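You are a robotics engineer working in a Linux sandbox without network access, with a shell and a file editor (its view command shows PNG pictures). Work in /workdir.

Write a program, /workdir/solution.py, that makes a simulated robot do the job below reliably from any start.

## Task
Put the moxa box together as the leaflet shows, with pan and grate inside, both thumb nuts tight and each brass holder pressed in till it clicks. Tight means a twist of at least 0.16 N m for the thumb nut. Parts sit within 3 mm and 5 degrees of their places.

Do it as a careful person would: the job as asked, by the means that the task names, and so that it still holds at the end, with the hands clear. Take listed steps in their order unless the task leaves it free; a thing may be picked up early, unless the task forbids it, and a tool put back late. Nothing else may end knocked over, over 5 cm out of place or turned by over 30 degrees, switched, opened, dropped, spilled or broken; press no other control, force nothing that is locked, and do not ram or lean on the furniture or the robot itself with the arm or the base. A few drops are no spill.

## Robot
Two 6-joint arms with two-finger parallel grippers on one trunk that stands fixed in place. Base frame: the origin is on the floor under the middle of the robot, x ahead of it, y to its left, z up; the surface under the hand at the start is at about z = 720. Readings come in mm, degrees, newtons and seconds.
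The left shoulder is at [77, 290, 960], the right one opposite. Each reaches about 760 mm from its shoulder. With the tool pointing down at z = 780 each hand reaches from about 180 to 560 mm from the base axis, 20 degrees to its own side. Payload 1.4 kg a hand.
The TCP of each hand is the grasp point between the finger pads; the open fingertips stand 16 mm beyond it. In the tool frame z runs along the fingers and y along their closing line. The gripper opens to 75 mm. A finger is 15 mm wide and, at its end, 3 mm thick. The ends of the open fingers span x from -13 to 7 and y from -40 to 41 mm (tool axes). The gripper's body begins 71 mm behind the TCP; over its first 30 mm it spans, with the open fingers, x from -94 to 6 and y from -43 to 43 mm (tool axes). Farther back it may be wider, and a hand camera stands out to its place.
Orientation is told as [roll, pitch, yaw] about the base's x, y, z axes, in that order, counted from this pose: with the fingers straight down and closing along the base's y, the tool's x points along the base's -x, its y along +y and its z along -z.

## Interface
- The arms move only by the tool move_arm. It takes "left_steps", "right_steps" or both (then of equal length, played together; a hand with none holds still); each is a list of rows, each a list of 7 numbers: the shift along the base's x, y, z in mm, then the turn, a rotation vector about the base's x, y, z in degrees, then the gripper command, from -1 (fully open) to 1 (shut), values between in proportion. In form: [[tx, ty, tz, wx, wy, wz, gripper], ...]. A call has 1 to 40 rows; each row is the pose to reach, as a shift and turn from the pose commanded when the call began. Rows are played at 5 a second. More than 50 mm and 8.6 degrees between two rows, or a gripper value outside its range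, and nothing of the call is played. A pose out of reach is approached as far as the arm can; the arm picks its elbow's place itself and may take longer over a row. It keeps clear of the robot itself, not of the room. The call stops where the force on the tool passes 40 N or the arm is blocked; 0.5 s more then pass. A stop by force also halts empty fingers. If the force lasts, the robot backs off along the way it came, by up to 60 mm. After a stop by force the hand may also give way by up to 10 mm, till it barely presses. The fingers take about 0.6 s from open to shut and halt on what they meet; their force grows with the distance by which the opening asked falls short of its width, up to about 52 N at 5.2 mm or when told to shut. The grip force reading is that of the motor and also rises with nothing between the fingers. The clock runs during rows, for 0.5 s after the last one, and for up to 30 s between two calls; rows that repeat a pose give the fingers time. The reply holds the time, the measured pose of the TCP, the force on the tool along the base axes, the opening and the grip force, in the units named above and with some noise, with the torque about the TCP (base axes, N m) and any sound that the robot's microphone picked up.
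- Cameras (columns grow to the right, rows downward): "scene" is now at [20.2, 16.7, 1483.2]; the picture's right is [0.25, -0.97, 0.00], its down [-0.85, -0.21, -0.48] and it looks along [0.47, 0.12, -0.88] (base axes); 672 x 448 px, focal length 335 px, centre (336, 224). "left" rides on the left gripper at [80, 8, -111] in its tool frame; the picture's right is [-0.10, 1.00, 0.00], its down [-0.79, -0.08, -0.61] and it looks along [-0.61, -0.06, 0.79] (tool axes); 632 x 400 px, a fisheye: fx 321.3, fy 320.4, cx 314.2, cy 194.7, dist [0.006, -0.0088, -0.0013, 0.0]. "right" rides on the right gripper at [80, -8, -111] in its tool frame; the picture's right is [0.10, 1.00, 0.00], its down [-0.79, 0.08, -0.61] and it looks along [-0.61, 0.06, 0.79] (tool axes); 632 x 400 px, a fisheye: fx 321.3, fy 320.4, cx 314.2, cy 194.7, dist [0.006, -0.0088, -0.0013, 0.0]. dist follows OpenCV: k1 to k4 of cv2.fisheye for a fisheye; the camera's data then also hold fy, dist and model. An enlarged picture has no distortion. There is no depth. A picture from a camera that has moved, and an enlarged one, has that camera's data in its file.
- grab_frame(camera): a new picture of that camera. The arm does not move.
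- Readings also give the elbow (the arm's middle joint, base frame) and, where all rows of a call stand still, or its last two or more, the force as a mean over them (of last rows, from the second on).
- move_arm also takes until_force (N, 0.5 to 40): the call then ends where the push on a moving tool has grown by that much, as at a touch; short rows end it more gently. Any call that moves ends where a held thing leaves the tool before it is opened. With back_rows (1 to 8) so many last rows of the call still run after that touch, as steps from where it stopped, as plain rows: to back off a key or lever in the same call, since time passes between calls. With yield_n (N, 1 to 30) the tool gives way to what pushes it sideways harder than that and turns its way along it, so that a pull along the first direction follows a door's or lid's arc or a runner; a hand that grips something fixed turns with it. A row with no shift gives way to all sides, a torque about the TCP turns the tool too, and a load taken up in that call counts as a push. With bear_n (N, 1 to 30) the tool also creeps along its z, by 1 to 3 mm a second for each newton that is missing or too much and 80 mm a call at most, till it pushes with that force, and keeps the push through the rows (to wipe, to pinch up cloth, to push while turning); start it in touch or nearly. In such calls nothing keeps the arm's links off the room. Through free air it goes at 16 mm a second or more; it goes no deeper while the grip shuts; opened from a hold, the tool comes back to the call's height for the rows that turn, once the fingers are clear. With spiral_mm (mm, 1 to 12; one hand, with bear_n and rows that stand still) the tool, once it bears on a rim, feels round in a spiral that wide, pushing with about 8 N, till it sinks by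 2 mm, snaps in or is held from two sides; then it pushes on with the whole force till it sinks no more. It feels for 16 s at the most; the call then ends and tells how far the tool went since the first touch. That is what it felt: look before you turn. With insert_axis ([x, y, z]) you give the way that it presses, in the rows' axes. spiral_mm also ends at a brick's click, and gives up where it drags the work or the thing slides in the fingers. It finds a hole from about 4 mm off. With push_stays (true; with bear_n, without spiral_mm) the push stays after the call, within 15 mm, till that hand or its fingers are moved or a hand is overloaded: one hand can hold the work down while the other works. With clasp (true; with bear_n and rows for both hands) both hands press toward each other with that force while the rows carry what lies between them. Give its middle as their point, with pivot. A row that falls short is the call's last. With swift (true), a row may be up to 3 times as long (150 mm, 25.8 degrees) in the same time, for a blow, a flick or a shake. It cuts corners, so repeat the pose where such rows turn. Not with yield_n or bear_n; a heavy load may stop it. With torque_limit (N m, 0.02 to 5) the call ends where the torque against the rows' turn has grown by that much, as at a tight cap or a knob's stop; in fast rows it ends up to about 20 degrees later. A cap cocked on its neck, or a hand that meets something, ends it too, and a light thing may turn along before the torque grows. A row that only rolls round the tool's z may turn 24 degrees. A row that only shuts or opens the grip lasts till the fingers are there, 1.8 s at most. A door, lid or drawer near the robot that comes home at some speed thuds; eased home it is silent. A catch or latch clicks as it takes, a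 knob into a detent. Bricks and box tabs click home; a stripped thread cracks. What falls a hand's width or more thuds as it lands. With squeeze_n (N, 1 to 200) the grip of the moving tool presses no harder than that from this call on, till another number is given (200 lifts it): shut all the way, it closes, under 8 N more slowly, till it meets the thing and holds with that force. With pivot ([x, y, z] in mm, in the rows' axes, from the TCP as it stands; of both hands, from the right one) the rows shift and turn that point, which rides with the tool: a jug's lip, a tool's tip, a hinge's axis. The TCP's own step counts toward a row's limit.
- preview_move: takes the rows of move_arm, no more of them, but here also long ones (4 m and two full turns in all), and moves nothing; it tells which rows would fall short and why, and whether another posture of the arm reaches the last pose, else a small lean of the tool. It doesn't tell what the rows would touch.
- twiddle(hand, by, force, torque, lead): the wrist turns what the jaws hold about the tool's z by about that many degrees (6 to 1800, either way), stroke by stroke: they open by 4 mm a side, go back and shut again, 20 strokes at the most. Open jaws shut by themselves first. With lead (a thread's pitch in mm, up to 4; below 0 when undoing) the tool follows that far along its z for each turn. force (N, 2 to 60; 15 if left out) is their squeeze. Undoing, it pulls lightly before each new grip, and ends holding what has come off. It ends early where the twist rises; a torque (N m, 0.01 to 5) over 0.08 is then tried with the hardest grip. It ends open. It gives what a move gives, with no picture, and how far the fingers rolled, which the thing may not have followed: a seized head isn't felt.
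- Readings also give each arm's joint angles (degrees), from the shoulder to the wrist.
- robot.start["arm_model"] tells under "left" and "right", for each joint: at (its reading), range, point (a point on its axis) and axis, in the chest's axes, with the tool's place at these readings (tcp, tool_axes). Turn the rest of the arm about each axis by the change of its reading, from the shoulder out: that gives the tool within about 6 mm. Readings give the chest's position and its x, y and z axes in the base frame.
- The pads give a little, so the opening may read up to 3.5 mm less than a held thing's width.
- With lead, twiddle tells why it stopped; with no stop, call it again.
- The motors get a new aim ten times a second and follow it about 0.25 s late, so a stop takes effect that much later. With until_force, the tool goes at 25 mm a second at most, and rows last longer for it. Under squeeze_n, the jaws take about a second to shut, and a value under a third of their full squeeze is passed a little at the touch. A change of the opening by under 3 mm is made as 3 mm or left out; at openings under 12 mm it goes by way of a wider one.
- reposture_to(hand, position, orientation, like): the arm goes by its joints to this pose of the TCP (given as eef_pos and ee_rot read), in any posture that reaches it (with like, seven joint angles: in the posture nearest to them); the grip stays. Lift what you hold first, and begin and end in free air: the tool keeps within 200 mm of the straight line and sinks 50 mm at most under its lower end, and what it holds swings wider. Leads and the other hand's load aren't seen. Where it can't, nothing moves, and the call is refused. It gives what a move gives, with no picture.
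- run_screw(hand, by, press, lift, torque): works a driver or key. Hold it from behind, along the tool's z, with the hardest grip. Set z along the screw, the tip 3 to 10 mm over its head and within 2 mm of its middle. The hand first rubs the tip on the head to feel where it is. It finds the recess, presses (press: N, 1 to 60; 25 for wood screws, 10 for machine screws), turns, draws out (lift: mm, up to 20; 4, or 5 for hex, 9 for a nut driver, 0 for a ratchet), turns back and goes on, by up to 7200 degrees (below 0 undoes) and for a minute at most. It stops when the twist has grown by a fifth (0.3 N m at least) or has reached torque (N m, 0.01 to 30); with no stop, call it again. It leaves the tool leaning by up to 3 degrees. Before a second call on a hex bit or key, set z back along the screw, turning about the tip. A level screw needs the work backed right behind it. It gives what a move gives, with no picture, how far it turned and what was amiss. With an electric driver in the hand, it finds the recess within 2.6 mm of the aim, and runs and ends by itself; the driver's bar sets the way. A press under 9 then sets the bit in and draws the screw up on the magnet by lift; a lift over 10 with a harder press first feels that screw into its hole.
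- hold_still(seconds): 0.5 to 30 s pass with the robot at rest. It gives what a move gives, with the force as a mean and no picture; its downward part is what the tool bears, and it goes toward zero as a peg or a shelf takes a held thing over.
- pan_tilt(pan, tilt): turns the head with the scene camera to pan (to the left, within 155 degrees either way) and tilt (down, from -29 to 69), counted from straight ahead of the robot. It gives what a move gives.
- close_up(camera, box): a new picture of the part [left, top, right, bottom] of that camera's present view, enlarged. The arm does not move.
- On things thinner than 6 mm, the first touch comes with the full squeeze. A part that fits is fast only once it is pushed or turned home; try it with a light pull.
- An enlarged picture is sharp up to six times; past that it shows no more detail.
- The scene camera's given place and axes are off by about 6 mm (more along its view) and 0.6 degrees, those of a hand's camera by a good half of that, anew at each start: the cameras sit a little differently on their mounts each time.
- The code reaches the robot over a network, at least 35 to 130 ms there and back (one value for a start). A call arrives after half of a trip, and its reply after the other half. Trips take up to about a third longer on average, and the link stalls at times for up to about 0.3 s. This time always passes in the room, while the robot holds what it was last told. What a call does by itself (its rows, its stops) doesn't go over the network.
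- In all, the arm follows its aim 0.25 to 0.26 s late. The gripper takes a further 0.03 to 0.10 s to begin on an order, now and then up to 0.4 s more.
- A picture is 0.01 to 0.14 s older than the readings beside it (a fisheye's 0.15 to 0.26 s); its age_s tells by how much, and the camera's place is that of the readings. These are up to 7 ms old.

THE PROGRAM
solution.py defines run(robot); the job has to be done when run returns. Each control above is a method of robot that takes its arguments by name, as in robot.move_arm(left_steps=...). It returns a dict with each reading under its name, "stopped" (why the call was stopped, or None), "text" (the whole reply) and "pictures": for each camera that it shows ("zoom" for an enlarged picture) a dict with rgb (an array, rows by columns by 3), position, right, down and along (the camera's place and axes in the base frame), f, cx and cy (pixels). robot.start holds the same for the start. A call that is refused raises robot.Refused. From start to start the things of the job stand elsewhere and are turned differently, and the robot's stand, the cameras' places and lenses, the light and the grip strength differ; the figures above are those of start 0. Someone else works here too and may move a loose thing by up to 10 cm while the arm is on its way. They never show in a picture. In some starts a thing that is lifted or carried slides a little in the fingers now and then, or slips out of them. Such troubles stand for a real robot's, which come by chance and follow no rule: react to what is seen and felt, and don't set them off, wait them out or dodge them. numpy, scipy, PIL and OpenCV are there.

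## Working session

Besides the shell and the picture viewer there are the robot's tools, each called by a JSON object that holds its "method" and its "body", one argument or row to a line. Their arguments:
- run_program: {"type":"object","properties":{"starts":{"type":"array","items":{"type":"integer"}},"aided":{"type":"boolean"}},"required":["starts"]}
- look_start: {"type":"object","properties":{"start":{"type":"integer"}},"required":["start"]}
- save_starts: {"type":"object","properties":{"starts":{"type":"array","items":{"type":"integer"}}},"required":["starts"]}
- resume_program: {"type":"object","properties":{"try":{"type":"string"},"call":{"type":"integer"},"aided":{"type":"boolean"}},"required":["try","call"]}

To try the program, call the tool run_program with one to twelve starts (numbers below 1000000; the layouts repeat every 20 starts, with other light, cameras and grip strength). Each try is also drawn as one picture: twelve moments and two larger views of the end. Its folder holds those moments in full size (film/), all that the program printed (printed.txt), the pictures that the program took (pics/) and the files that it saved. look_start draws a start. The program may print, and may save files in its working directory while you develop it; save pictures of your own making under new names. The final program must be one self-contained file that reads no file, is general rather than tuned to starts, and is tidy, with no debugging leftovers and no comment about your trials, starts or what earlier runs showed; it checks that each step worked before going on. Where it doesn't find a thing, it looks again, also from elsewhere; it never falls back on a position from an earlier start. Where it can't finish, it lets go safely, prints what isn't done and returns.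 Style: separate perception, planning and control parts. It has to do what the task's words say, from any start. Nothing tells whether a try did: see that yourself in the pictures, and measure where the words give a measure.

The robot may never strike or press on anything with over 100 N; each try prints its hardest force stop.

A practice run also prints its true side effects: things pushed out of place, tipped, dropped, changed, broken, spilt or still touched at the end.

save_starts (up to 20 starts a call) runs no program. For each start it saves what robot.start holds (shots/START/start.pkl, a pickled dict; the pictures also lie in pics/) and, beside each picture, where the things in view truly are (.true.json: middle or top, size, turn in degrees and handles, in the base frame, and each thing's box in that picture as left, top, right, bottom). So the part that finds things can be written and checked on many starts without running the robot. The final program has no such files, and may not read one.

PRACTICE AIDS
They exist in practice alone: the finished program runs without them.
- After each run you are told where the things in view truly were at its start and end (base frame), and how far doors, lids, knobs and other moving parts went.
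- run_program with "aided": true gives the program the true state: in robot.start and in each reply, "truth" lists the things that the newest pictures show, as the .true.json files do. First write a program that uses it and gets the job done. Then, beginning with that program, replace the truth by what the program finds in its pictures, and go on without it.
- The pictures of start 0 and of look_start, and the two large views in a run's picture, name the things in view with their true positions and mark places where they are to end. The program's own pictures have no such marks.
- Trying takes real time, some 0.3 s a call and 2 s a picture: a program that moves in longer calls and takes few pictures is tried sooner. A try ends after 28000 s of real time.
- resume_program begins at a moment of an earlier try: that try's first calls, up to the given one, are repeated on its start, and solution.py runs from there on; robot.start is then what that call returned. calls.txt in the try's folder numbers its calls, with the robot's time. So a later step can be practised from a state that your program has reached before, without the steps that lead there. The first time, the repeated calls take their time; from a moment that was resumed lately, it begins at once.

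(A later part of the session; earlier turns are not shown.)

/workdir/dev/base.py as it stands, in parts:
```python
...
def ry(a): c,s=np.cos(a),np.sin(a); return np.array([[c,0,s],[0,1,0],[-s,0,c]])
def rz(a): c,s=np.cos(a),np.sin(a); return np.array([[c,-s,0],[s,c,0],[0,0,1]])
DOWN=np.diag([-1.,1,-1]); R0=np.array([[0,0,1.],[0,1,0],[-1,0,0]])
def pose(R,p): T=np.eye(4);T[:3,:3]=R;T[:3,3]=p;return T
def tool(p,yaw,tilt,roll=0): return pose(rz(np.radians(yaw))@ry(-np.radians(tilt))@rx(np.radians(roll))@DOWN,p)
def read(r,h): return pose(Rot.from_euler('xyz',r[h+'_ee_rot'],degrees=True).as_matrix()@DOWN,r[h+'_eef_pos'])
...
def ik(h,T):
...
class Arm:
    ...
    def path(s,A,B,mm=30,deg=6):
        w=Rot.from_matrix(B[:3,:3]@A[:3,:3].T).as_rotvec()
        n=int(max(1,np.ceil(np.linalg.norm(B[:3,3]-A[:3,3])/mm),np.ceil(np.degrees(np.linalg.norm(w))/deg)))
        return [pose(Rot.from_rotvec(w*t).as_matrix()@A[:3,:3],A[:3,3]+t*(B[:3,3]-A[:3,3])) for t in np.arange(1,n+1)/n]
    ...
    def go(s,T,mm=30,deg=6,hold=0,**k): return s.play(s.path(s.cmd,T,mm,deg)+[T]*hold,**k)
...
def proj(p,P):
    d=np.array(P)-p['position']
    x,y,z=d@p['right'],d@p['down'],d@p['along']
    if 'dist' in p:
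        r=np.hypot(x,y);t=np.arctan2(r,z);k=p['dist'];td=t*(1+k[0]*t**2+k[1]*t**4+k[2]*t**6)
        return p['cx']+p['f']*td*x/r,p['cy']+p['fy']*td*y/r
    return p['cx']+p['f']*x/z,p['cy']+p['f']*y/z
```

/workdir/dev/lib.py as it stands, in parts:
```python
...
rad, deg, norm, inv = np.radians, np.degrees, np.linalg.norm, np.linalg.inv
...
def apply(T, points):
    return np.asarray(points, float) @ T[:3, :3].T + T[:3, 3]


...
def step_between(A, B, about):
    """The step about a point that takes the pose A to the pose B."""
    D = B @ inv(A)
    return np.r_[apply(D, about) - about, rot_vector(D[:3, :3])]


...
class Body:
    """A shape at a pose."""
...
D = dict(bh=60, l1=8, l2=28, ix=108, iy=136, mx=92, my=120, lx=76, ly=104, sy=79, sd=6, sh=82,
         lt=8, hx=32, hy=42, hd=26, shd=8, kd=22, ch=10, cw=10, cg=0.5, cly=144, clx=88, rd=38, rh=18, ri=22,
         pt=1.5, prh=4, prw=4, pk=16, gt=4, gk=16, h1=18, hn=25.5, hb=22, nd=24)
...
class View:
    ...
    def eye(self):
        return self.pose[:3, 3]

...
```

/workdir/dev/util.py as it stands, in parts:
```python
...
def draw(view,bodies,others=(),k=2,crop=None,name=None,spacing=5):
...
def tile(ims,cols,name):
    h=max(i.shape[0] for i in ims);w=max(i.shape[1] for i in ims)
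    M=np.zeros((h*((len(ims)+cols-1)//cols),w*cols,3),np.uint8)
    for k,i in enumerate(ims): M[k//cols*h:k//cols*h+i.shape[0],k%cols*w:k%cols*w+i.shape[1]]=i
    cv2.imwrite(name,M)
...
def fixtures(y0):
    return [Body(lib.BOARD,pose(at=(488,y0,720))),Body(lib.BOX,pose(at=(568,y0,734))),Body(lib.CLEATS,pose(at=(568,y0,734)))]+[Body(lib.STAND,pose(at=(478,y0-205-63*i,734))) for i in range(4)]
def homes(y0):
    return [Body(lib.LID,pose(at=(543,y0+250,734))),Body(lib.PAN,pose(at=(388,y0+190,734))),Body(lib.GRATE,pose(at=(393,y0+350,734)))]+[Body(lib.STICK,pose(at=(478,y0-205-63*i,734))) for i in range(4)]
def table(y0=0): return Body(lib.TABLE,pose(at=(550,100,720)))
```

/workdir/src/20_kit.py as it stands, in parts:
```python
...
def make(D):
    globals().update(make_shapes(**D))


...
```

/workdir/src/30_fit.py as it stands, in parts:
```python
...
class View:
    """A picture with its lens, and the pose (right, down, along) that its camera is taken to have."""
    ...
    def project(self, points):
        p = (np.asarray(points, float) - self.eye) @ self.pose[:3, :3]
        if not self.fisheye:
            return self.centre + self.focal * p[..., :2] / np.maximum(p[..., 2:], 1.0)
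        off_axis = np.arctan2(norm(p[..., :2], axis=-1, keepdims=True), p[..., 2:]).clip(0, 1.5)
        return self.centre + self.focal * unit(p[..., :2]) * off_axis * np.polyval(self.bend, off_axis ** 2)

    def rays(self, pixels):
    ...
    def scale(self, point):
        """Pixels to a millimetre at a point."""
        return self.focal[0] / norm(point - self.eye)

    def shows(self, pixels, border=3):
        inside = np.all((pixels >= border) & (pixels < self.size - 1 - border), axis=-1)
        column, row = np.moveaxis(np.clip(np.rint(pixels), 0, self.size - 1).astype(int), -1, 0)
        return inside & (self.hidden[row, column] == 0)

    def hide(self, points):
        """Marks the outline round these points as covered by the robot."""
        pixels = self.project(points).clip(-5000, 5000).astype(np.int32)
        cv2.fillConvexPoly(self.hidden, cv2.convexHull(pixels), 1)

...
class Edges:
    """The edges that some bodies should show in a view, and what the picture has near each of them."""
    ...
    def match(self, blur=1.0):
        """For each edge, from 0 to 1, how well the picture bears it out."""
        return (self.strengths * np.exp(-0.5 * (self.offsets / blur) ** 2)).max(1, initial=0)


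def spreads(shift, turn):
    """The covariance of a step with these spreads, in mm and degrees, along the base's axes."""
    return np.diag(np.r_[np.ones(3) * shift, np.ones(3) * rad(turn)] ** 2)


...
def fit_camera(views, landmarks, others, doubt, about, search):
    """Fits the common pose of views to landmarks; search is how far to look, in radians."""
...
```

View /workdir/v/a.png

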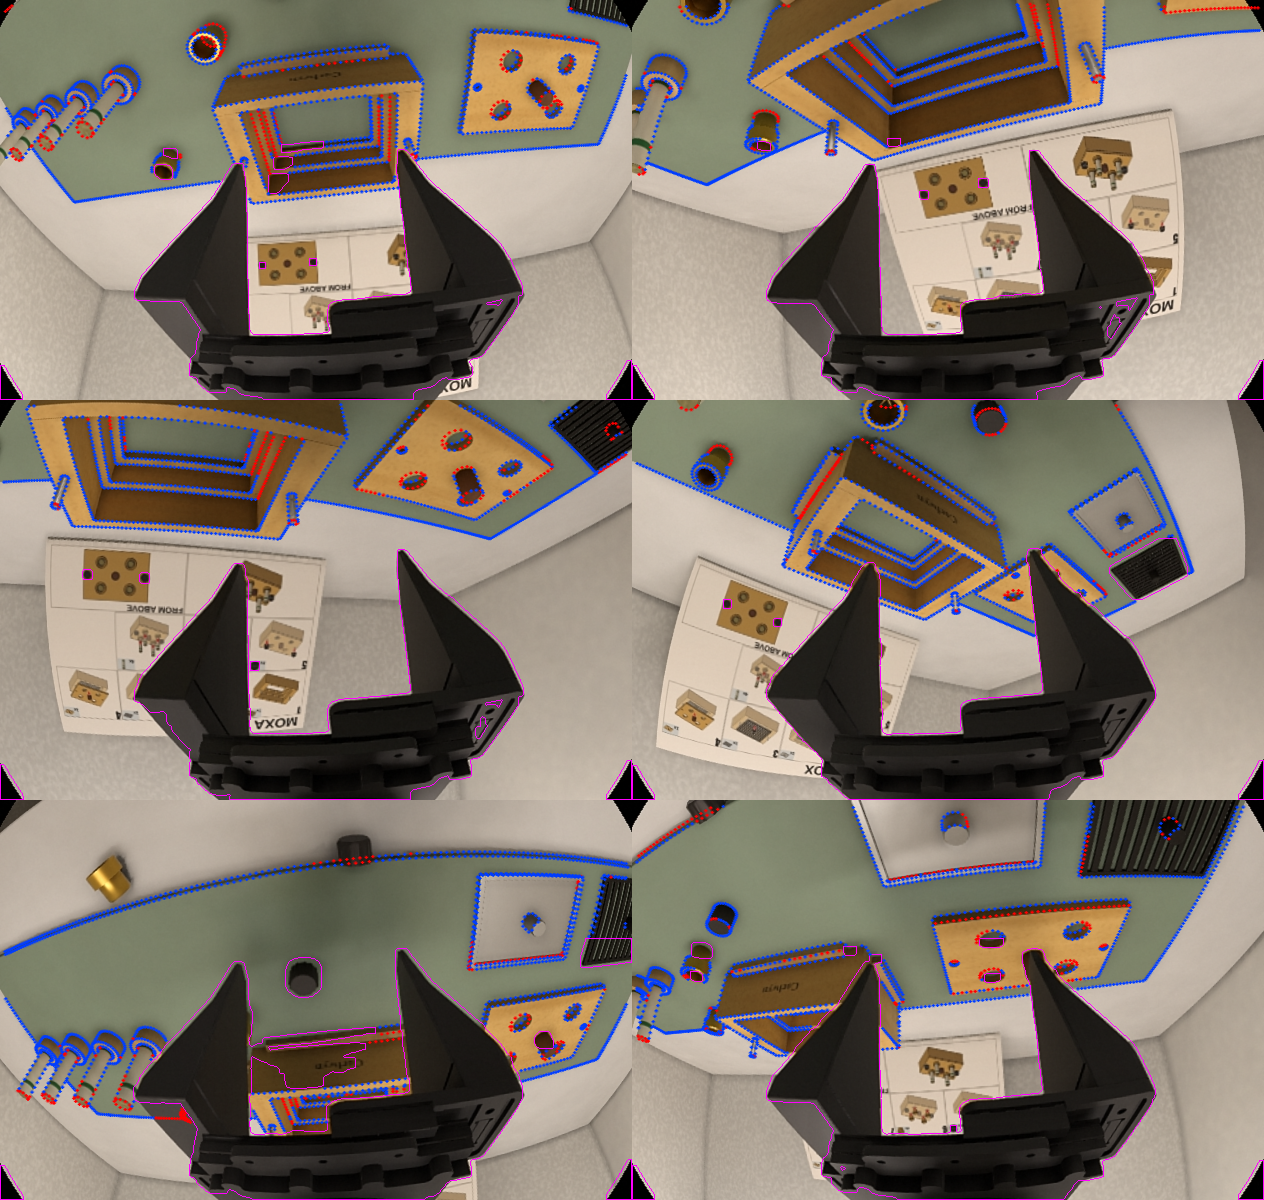

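```bash
cd /workdir; cat > solution.py <<'EOF'
import sys,os,time; sys.path.insert(0,'/workdir/dev')
from base import *
def run(robot):
    log=[]
    L=Arm(robot,'left');R=Arm(robot,'right')
    def look(A,name,P,T,size):
        A.go(T,mm=45,deg=8,hold=1)
        r=A.last
        f=robot.grab_frame(camera=A.h);p=f['pictures'][A.h]
        u,v=proj(p,P);w=max(106,size*321/np.linalg.norm(p['position']-P)+40)
        u=np.clip(u,w/2,632-w/2);v=np.clip(v,w/2,400-w/2)
        z=robot.close_up(camera=A.h,box=[int(u-w/2),int(v-w/2),int(u+w/2),int(v+w/2)])
        log.append((name,A.h,r,p,z['pictures']['zoom']))
    R.go(tool([240,-400,1000],0,0),mm=45)
    robot.pan_tilt(pan=10,tilt=55)
    sc=robot.grab_frame(camera='scene')['pictures']['scene']
    def zoom(name,P,w):
        u,v=proj(sc,P)
        log.append((name,'scene',None,sc,robot.close_up(camera='scene',box=[int(u-w/2),int(v-w/3),int(u+w/2),int(v+w/3)])['pictures']['zoom']))
    look(L,'nutlying',[319,183,732],tool([319,183,790],0,25),40)
    look(L,'nutlying',[319,183,732],tool([319,183,775],-85,30),40)
    look(L,'nutlying',[319,183,732],tool([319,183,775],80,30),40)
    look(L,'nut',[419,130,743],tool([410,130,790],10,25),40)
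    look(L,'pan',[388,340,743],tool([388,340,800],0,0),130)
    look(L,'pan',[388,340,743],tool([370,340,785],0,30),130)
    look(L,'grate',[393,500,743],tool([375,500,785],10,30),140)
    look(L,'grate',[393,500,743],tool([393,500,810],70,0),140)
    look(L,'lid',[543,400,750],tool([520,400,840],10,15),200)
    look(L,'lid',[543,400,750],tool([520,400,800],10,33),100)
    L.go(tool([480,300,900],0,20),mm=45)
    look(L,'box',[568,230,800],tool([540,230,850],-30,30),60)
    look(L,'box',[568,150,770],tool([530,170,850],-20,25),170)
    L.go(tool([300,400,950],0,10),mm=45,deg=8)
    for n,P in dict(pan=[388,340,743],grate=[393,500,743],lid=[543,400,750],box=[568,150,770],nutlying=[319,183,732],holderlying=[299,-14,734],holderdown=[358,-338,736],stick=[478,-90,780]).items(): zoom(n,P,112)
    R.go(tool([330,-330,900],0,10),mm=45)
    look(R,'holderdown',[358,-338,736],tool([358,-338,800],0,5),45)
    look(R,'holderdown',[358,-338,736],tool([350,-338,780],0,30),45)
    R.go(tool([300,-100,850],30,10),mm=45)
    look(R,'holderlying',[299,-14,734],tool([299,-14,785],20,25),45)
    look(R,'holderlying',[299,-14,734],tool([299,-14,785],100,0),45)
    R.go(tool([350,-14,860],40,20),mm=45,deg=8)
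    look(R,'holder',[458,60,750],tool([440,50,810],40,20),45)
    R.go(tool([380,-14,880],40,20),mm=45,deg=8)
    look(R,'stick',[478,-55,780],tool([440,-75,865],20,20),110)
    look(R,'stick',[478,-118,780],tool([400,-118,830],0,35),110)
    R.go(tool([300,-150,950],40,20),mm=45,deg=8)
    R.go(tool([240,-400,1000],0,0),mm=45,deg=8)
    for T,g in ((tool([400,20,1000],-60,0)@pose(np.eye(3),[0,0,0]),-1),):
        pass
    Rs=rz(np.radians(-60))@ry(-np.pi/2)@DOWN
    for roll,g in ((90,-1),(90,1),(0,-1),(0,1)):
        T=pose(Rs@rz(np.radians(roll)),[330,-100,950]);L.g=g
        print(ik('left',T))
        r=L.go(T,mm=45,deg=8,hold=4)
        zoom('grip',T[:3,3]-Rs[:,2]*70,220);log[-1]=log[-1][:2]+(r,)+log[-1][3:]
    pickle.dump(log,open('log.pkl','wb'))
EOF
```

```text
(no output)
```

{"method": "run_program", "body": {
  "starts": [0]
}}

```text
start 0: the program ran to its end; ended at 70 s after 84 calls; force stops 0; side effects: none; picture: runs/006_start0/film.png
truly, at the start (base frame, mm): ash pan middle [388.0, 340.0, 743.0], turned -90.0 degrees; ember grate middle [393.0, 500.0, 743.0], turned -90.0 degrees; moxa box lid middle [543.0, 400.0, 752.0], turned -90.0 degrees; moxa stick middle [478.0, -55.0, 779.0], turned -90.0 degrees; moxa stick middle [478.0, -118.0, 779.0], turned -90.0 degrees; moxa stick middle [478.0, -181.0, 779.0], turned -90.0 degrees; moxa stick middle [478.0, -244.0, 779.0], turned -90.0 degrees; thumb nut middle [419.0, 130.0, 743.0], turned -149.0 degrees; thumb nut middle [319.0, 183.0, 732.0], turned 91.0 degrees; brass holder middle [591.0, -44.0, 750.0], turned -35.0 degrees; brass holder middle [458.0, 60.0, 750.0], turned -62.0 degrees; brass holder middle [299.0, -14.0, 734.0], turned -72.0 degrees; brass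 holder middle [358.0, -338.0, 736.0], turned 113.0 degrees; moxa box work board middle [488.0, 150.0, 736.0], turned -90.0 degrees; moxa box middle [568.0, 150.0, 775.0], turned -90.0 degrees
truly, at the end (base frame, mm): ash pan middle [388.0, 340.0, 743.0], turned -90.0 degrees; ember grate middle [393.0, 500.0, 743.0], turned -90.0 degrees; moxa box lid middle [543.0, 400.0, 752.0], turned -90.0 degrees; moxa stick middle [478.0, -55.0, 779.0], turned -90.0 degrees; moxa stick middle [478.0, -118.0, 779.0], turned -90.0 degrees; moxa stick middle [478.0, -181.0, 779.0], turned -90.0 degrees; moxa stick middle [478.0, -244.0, 779.0], turned -90.0 degrees; thumb nut middle [419.0, 130.0, 743.0], turned -149.0 degrees; thumb nut middle [319.0, 183.0, 732.0], turned 91.0 degrees; brass holder middle [591.0, -44.0, 750.0], turned -35.0 degrees; brass holder middle [458.0, 60.0, 750.0], turned -62.0 degrees; brass holder middle [299.0, -14.0, 734.0], turned -72.0 degrees; brass holder middle [358.0, -338.0, 736.0], turned 113.0 degrees; moxa box work board middle [488.0, 150.0, 736.0], turned -90.0 degrees; moxa box middle [568.0, 150.0, 775.0], turned -90.0 degrees
(array([ 61.84911733,  30.71398003, 143.0070428 , -83.72102284,
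        91.84911733, -90.        ]), np.float64(221.5001841855302))
(array([ 61.84911733,  30.71398003, 143.0070428 , -83.72102284,
        91.84911733, -90.        ]), np.float64(221.5001841855302))
(array([ 5.38728020e+01,  1.98874871e+01,  1.42021084e+02, -7.19085712e+01,
        8.38728020e+01, -3.76619458e-16]), np.float64(225.49855081533119))
(array([ 5.38728020e+01,  1.98874871e+01,  1.42021084e+02, -7.19085712e+01,
        8.38728020e+01, -3.76619458e-16]), np.float64(225.49855081533119))
```

```bash
cd /workdir; cat > dev/t2.py <<'EOF'
from util import *
log=pickle.load(open('runs/006_start0/log.pkl','rb'))
ims=[]
for i,(n,h,r,p,z) in enumerate(log):
    im=np.ascontiguousarray(z['rgb'][:,:,::-1]);
    if n.startswith('nut') or n=='grate': im=(255*(im/255)**0.55).astype(np.uint8)
    im=cv2.resize(im,None,fx=0.55,fy=0.55,interpolation=cv2.INTER_AREA) if n!='grip' else im
    cv2.putText(im,f'{i} {n} {h}',(3,14),0,0.5,(0,0,255));ims.append(im)
tile(ims[:12],4,'v/a.png');tile(ims[12:27],4,'v/b.png');tile(ims[27:],2,'v/c.png')
EOF
python3 dev/t2.py
```

```text
(no output)
```

View /workdir/v/a.png

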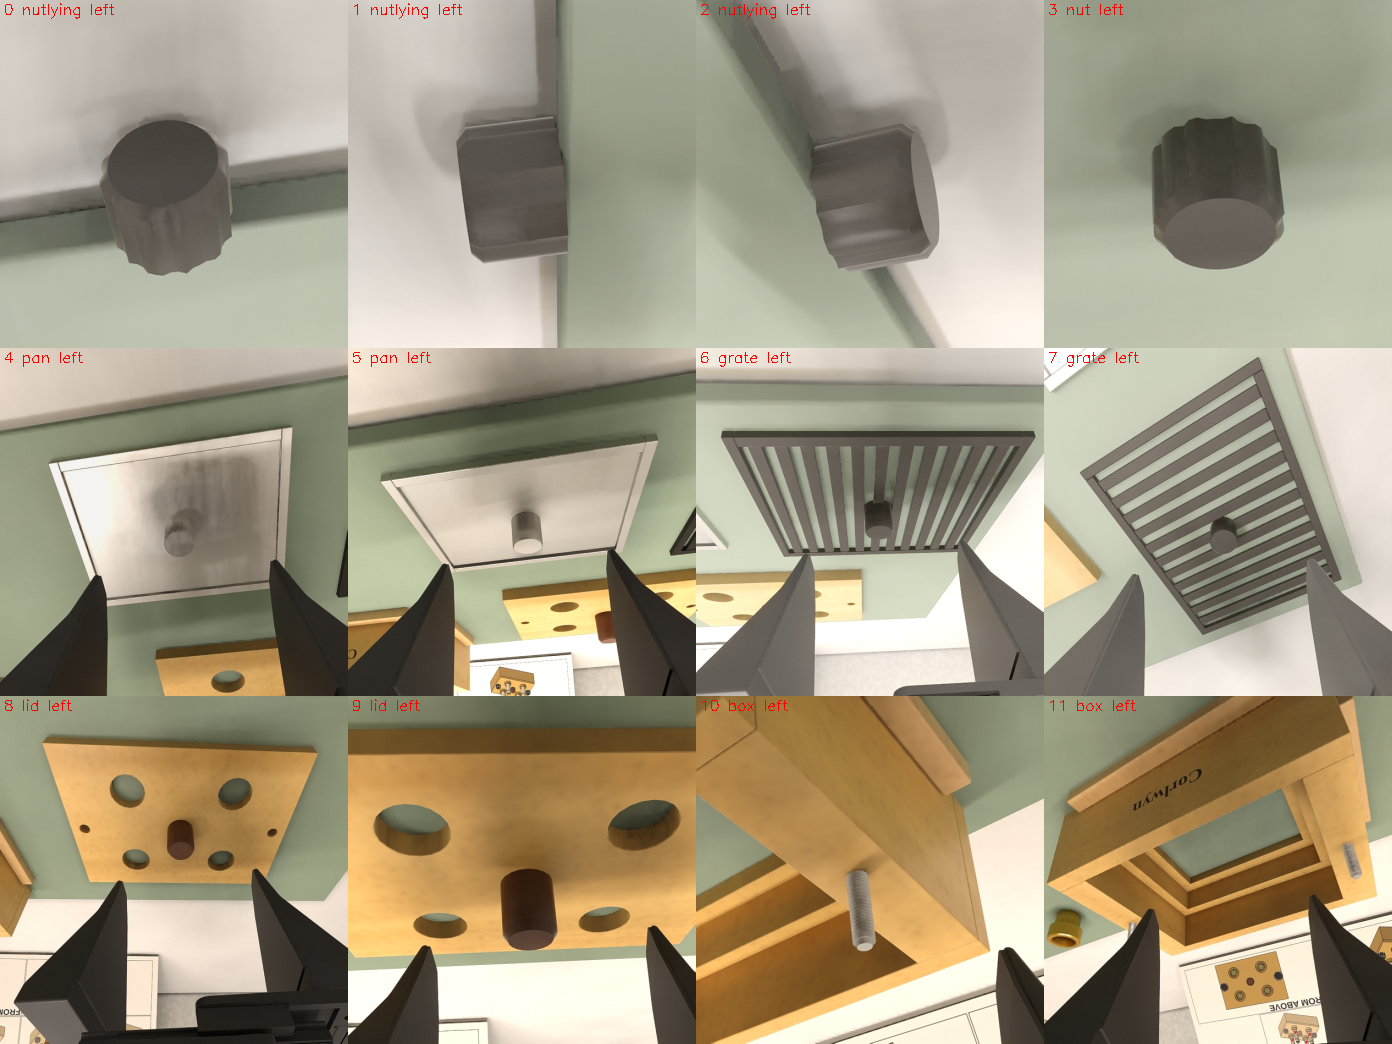

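View /workdir/v/b.png

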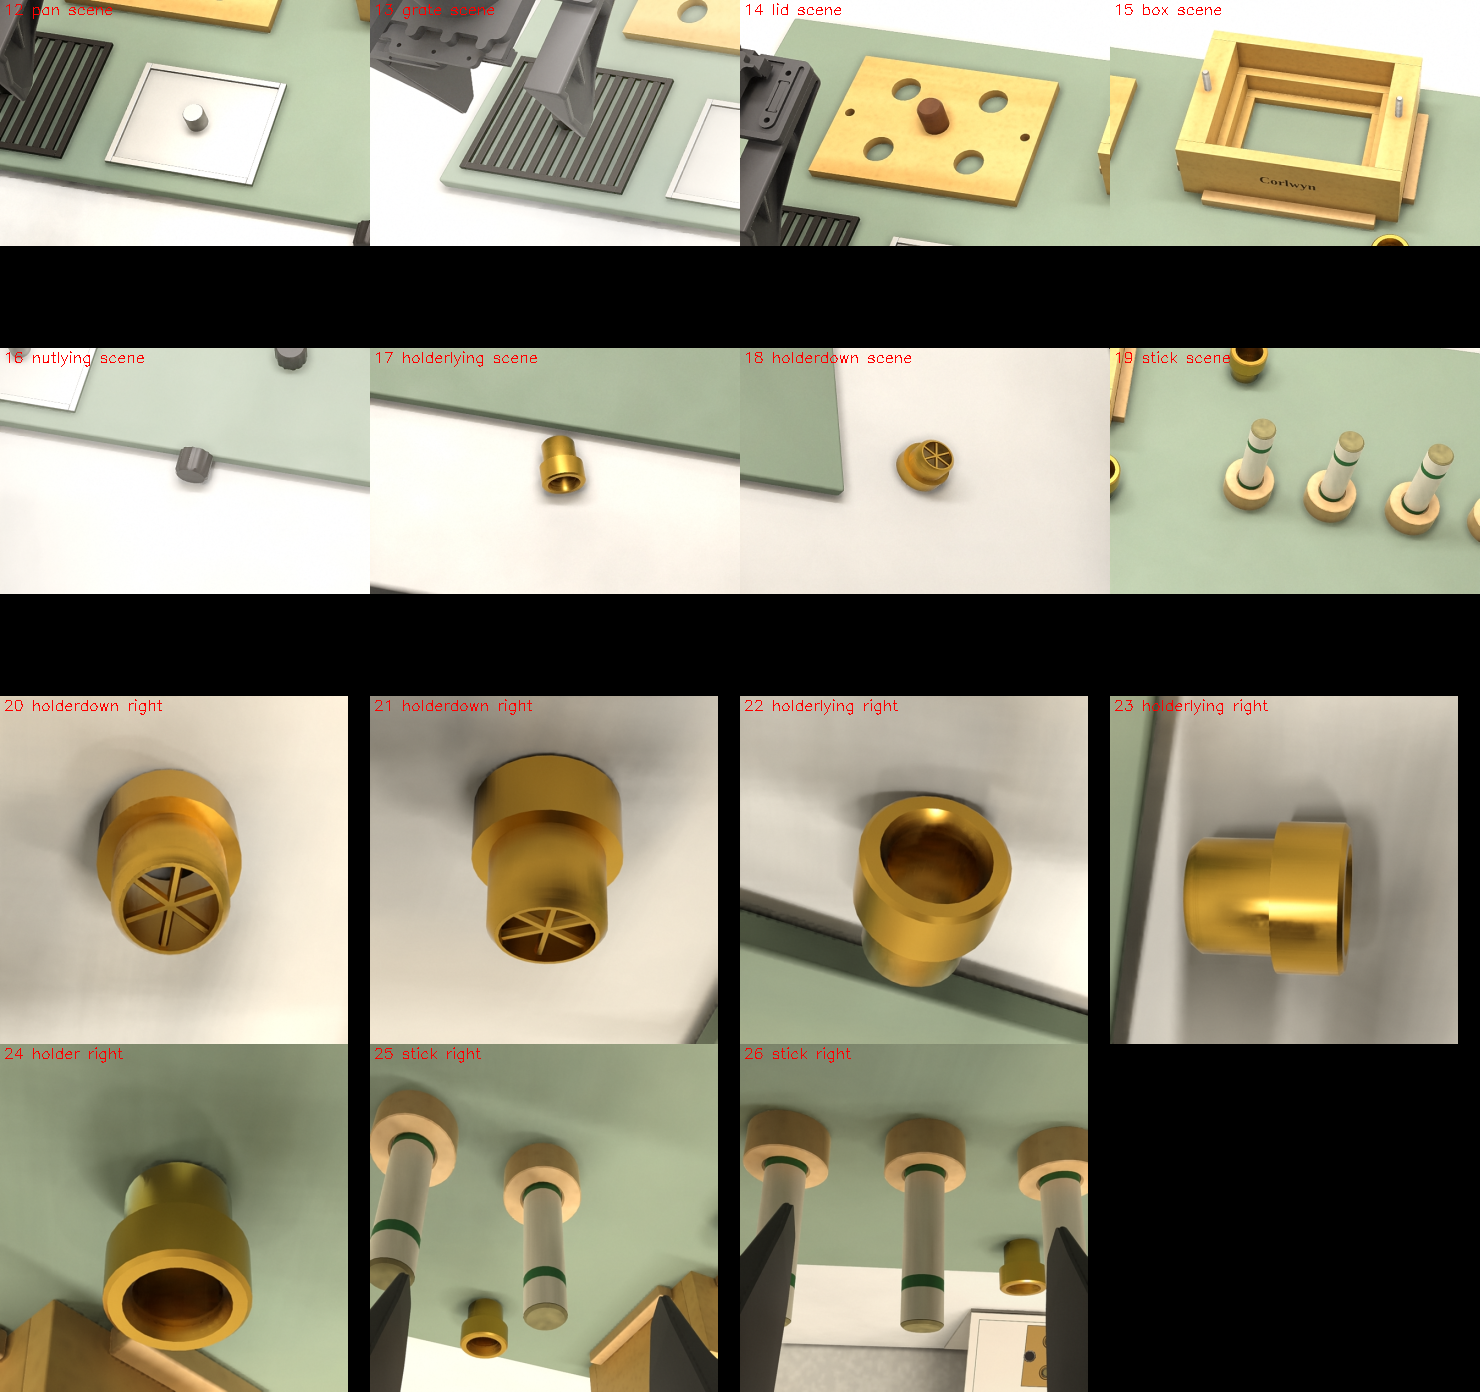

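View /workdir/v/c.png

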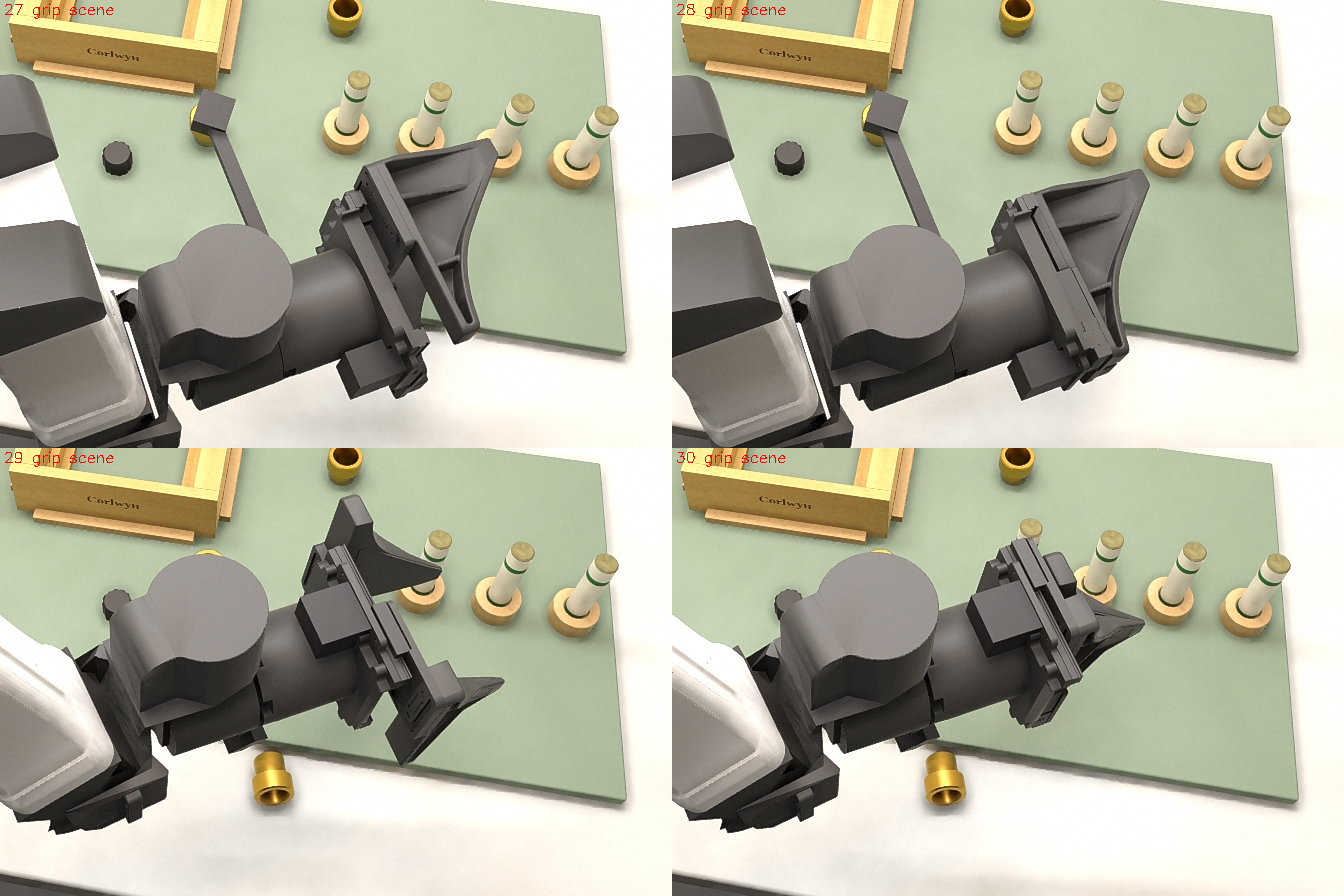

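```bash
cd /workdir; cat > dev/t3.py <<'EOF'
from util import *
import base
log=pickle.load(open('runs/006_start0/log.pkl','rb'))
def pts(i,lst,axis):
    n,h,r,p,z=log[i];v=View(z);T=base.read(r,'left');v.pose=inv(T)@v.pose
    for uv,val in lst:
        d=v.rays(np.array(uv,float));t=(val-v.eye[axis])/d[axis];print(i,uv,np.round(v.eye+t*d))
    print('eye',v.eye)
pts(28,[((471,171),0),((478,187),0),((368,193),-10),((420,181),-5),((453,260),0),((465,222),0),((449,300),0),((456,350),-10),((406,388),0),((215,113),8),((238,98),-2),((200,92),-2),((250,225),0)],1)
pts(29,[((441,569-448),0),((357,495-448),5),((340,500-448),5),((373,525-448),0),((400,545-448),0),((504,682-448),0),((420,750-448),5),((403,763-448),5)],0)
# fingers in the hand camera
ims=[]
for h,i in (('left',3),('right',20)):
    n,h,r,p,z=log[i];v=View(p);T=base.read(r,h);v.pose=inv(T)@v.pose
    im=cv2.resize((255*(v.rgb[:,:,::-1]/255)**.6).astype(np.uint8),None,fx=2,fy=2,interpolation=cv2.INTER_CUBIC)
    for s in (-1,1):
        for P in [(7,37.5,16),(7,37.5,0),(-13,37.5,0),(-13,37.5,16),(6,37.5,-20),(6,37.5,-40),(6,37.5,-60),(6,37.5,-71),(6,75,-60),(6,75,-71),(-50,37.5,-60),(-94,37.5,-71)]:
            uv=v.project(np.array(P)*[1,s,1]);cv2.circle(im,tuple(np.rint(uv*2+.5).astype(int)),3,(0,0,255),-1)
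            cv2.putText(im,f'{P[0]},{P[2]}',tuple(np.rint(uv*2+4).astype(int)),0,0.4,(0,255,255))
    ims.append(im[260:,200:1100])
tile(ims,1,'v/a.png')
EOF
python3 dev/t3.py
```

```text
28 (471, 171) [ 5.  0. 21.]
28 (478, 187) [-6.  0. 20.]
28 (368, 193) [ 17. -10. -39.]
28 (420, 181) [11. -5. -8.]
28 (453, 260) [-41.   0. -16.]
28 (465, 222) [-23.   0.   2.]
28 (449, 300) [-61.   0. -30.]
28 (456, 350) [-85. -10. -36.]
28 (406, 388) [-96.   0. -75.]
28 (215, 113) [  90.    8. -109.]
28 (238, 98) [101.  -2. -89.]
28 (200, 92) [ 113.   -2. -110.]
28 (250, 225) [  17.    0. -116.]
eye [-205.47  540.21 -247.29]
29 (441, 121) [ 0. 42. 22.]
29 (357, 47) [  5. 113.   0.]
29 (340, 52) [  5. 113. -12.]
29 (373, 77) [ 0. 85. -3.]
29 (400, 97) [ 0. 66.  6.]
29 (504, 234) [  0. -37.  19.]
29 (420, 302) [  5. -56. -44.]
29 (403, 315) [  5. -59. -57.]
eye [-540.97 -203.5  -253.58]
```

View /workdir/v/a.png

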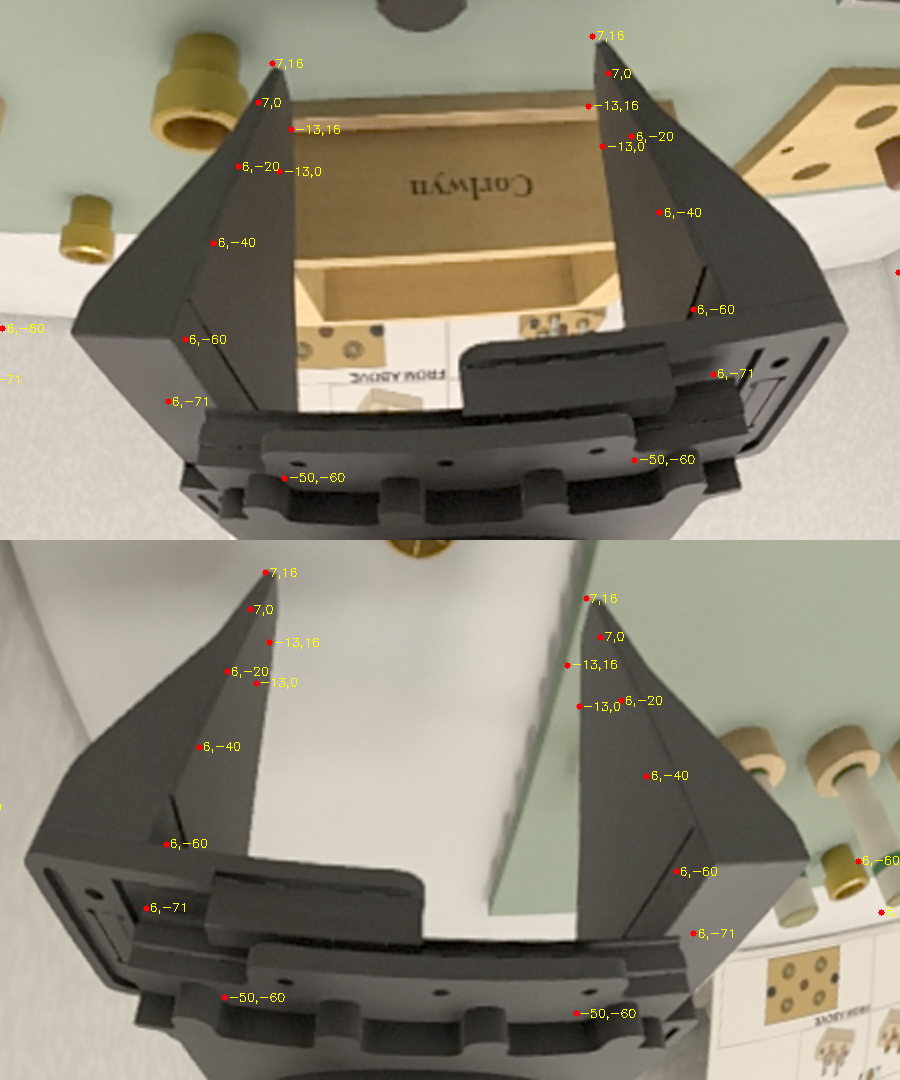

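```bash
cd /workdir; cat >> dev/util.py <<'EOF'
FING=np.array([(x,t,z) for x,ts,z in [(9,(-2,5),18),(-7,(-2,5),18),(9,(-2,24),-48),(9,(-2,25),-71),(-88,(-2,22),-46),(-88,(-2,22),-71)] for t in ts],float)
def hidehand(v,T,w):
    for s in (-1,1): v.hide(apply(T,(FING+[0,w/2,0])*[1,s,1]))
    v.hide(apply(T,[(x,y,z) for x in (-94,8) for y in (-52,0,52) for z in (-56,-101)]))
    if v.fisheye:
        yy,xx=np.mgrid[:400,:632];v.hidden[np.hypot(xx-314,yy-195)>335]=1
EOF
cat > dev/t4.py <<'EOF'
from util import *
import base
sets=[]
for k,r,f in pickle.load(open('runs/005_start0/log.pkl','rb'))[3:18:2]: sets.append(('left',r,[f['pictures']['left']]))
for n,h,r,p,z in pickle.load(open('runs/006_start0/log.pkl','rb')):
    if h!='scene': sets.append((h,r,[p,z]))
VS=[]
for h,r,ps in sets:
    vs=[View(p) for p in ps]
    for v in vs: hidehand(v,base.read(r,h),75)
    VS.append((vs,np.array(r[h+'_eef_pos'])))
def scene(): return fixtures(150)+homes(150)+[Body(lib.HOLDER,pose(at=(458,60,734))),Body(lib.NUT,pose(at=(419,130,734)))]
def refit(first):
    B=scene()
    for vs,tcp in VS:
        if first:
            fit_camera(vs[:1],B,[table()],spreads(10,4),tcp,0.1)
            for v in vs: v.pose=vs[0].pose
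        F=fit_camera(vs[:1],B,[table()],spreads(10,4),tcp,0.02)
        for v in vs: v.pose=vs[0].pose
        if len(vs)>1:
            F2=fit_camera(vs[1:],B,[table()],spreads(0.01,0.3),vs[0].eye,0.004)
            s=step_between(vs[0].pose,vs[1].pose,vs[0].eye)
            if not first: print(round(F.match,2),round(F2.match,2),vs[0].pose[:3,:3].T@s[3:]*321)
            vs[1].pose=vs[0].pose if F2.count<150 else vs[1].pose
owner=dict(box='bh l1 l2 ix iy mx my lx ly sy sd sh',lid='lt hx hy hd shd kd',cleats='ch cw cg cly clx',stand='rd rh ri',pan='pt prh prw pk',grate='gt gk')
refit(True)
for it in range(2):
  for name,ps in owner.items():
    for p in ps.split():
        v0=lib.D[p];vals=v0+(np.arange(-3,3.1,1) if it==0 else np.arange(-.8,.81,.4));vals=vals[vals>-.1];sc=[]
        for val in vals:
            lib.D[p]=val;lib.make(lib.D);B=scene();me=[b for b in B if b.shape.name==name];ot=[b for b in B if b not in me]+[table()]
            t=0
            for vs,_ in VS:
                v=vs[-1]
                if v.shows(v.project([b.middle for b in me])).any() and v.scale(me[0].middle)>1.2:
                    m=Edges(v,me,ot,6,10).match(v.scale(me[0].middle)*(0.6 if it==0 else 0.3));t+=m.mean() if len(m) else 0
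            sc.append(t)
        lib.D[p]=float(np.round(vals[np.argmax(sc)],2));lib.make(lib.D);print(p,lib.D[p],np.array(sc),flush=True) if it else None
  refit(False)
print(lib.D)
pickle.dump((lib.D,VS),open('dev/dims.pkl','wb'))
EOF
time python3 dev/t4.py 2>&1 | tail -54
```

```text
0.75 0.61 [ 0.09 -0.33  0.13]
0.8 0.62 [-0.03 -0.39  0.11]
bh 60.0 [2.01 2.63 2.92 2.44 1.92]
l1 8.0 [2.73 2.79 2.92 2.87 2.73]
l2 28.0 [2.59 2.83 2.92 2.75 2.51]
ix 108.4 [2.69 2.81 2.92 2.97 2.91]
iy 136.0 [2.82 2.91 2.97 2.93 2.83]
mx 93.0 [2.93 2.96 2.97 2.95 2.92]
my 120.4 [2.87 2.93 2.97 2.97 2.95]
lx 77.0 [2.94 2.97 2.97 2.96 2.92]
ly 104.0 [2.89 2.94 2.97 2.96 2.93]
sy 79.4 [2.88 2.95 2.97 2.98 2.93]
sd 5.4 [2.92 2.95 2.98 2.98 2.97]
sh 81.0 [2.96 2.97 2.98 2.97 2.94]
lt 9.4 [0.75 1.19 1.75 1.97 1.68]
hx 33.0 [1.59 1.79 1.97 1.94 1.72]
hy 40.0 [1.63 1.81 1.97 1.89 1.67]
hd 25.4 [1.63 1.81 1.97 2.   1.89]
shd 8.0 [1.96 2.   2.   1.97 1.93]
kd 21.8 [1.92 1.96 2.   2.05 2.06]
ch 8.0 [0.31 0.56 0.76 0.69 0.47]
cw 10.0 [0.31 0.57 0.76 0.39 0.31]
cg 0.5 [0.32 0.76 0.19 0.03]
cly 144.6 [0.76 0.76 0.76 0.75 0.75]
clx 91.8 [0.76 0.76 0.76 0.76 0.77]
rd 37.6 [1.3  1.33 1.17 0.89 0.62]
rh 18.0 [1.03 1.31 1.33 1.11 0.89]
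ri 21.4 [1.27 1.3  1.33 1.34 1.27]
pt 3.5 [0.98 1.05 1.78 1.61 1.16]
prh 3.2 [2.09 2.07 1.78 0.71 0.49]
prw 3.2 [2.09 2.09 2.09 2.09 2.09]
pk 15.6 [2.1  2.1  2.09 2.08 2.06]
gt 3.6 [1.79 1.97 1.81 1.3  0.94]
gk 15.4 [1.92 1.95 1.97 1.98 1.95]
0.77 0.04 [-0.85  0.08  0.13]
0.77 0.18 [-2.43 -0.51  1.71]
0.73 0.05 [ 4.93 -0.66 -6.08]
0.81 0.16 [-0.52  0.69 -0.11]
0.81 0.65 [ 0.17 -0.17 -0.19]
0.77 0.67 [ 0.53 -0.19  0.1 ]
0.79 0.7 [ 0.27 -0.37  0.05]
0.85 0.71 [ 0.46 -0.17 -0.32]
0.85 0.81 [ 0.24 -0.21 -0.03]
0.83 0.64 [ 0.49 -0.78 -0.78]
0.78 0.63 [ 0.2  -0.13 -0.42]
0.85 0.9 [ 0.34 -0.2  -0.42]
0.75 0.0 [-0. -0.  0.]
0.73 0.03 [ 0.13 -0.62 -1.39]
0.71 0.08 [-0.24  0.59  1.11]
0.77 0.27 [-0.1   0.07 -0.76]
0.72 0.31 [ 0.79 -0.32 -1.09]
0.76 0.66 [ 0.12 -0.31  0.12]
0.8 0.64 [ 0.1  -0.33  0.19]
{'bh': 60.0, 'l1': 8.0, 'l2': 28.0, 'ix': 108.4, 'iy': 136.0, 'mx': 93.0, 'my': 120.4, 'lx': 77.0, 'ly': 104.0, 'sy': 79.4, 'sd': 5.4, 'sh': 81.0, 'lt': 9.4, 'hx': 33.0, 'hy': 40.0, 'hd': 25.4, 'shd': 8.0, 'kd': 21.8, 'ch': 8.0, 'cw': 10.0, 'cg': 0.5, 'cly': 144.6, 'clx': 91.8, 'rd': 37.6, 'rh': 18.0, 'ri': 21.4, 'pt': 3.5, 'prh': 3.2, 'prw': 3.2, 'pk': 15.6, 'gt': 3.6, 'gk': 15.4, 'h1': 18, 'hn': 25.5, 'hb': 22, 'nd': 24}
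real	0m31.811s
user	0m30.073s
sys	0m1.458s
```

```bash
cd /workdir; cat > dev/t5.py <<'EOF'
from util import *
D,VS=pickle.load(open('dev/dims.pkl','rb'))
lib.D.update(bh=60,ix=108,iy=136,mx=92,my=120,lx=76,ly=104,sy=79,sd=6,sh=82,lt=10,hx=33,hy=40,hd=25.5,shd=8,kd=22,ch=8,cly=144,clx=92,rd=37,rh=18,ri=21,pt=1.5,prh=3,prw=4,pk=16,gt=3,gk=16);lib.make(lib.D)
B=fixtures(150)+homes(150)+[Body(lib.HOLDER,pose(at=(458,60,734))),Body(lib.NUT,pose(at=(419,130,734)))]
ims=[]
for i in (5,6,8,9,10,18):
    vs,tcp=VS[8+i]
    fit_camera(vs[:1],B,[table()],spreads(3,1),tcp,0.01);vs[1].pose=vs[0].pose
    ims.append(draw(vs[1],B,[table()],1,spacing=9))
tile([ims[0][120:470],ims[1][120:470],ims[2][50:400],ims[3][130:480],ims[4][150:500],ims[5][150:500]],2,'v/a.png')
EOF
python3 dev/t5.py
```

```text
(no output)
```

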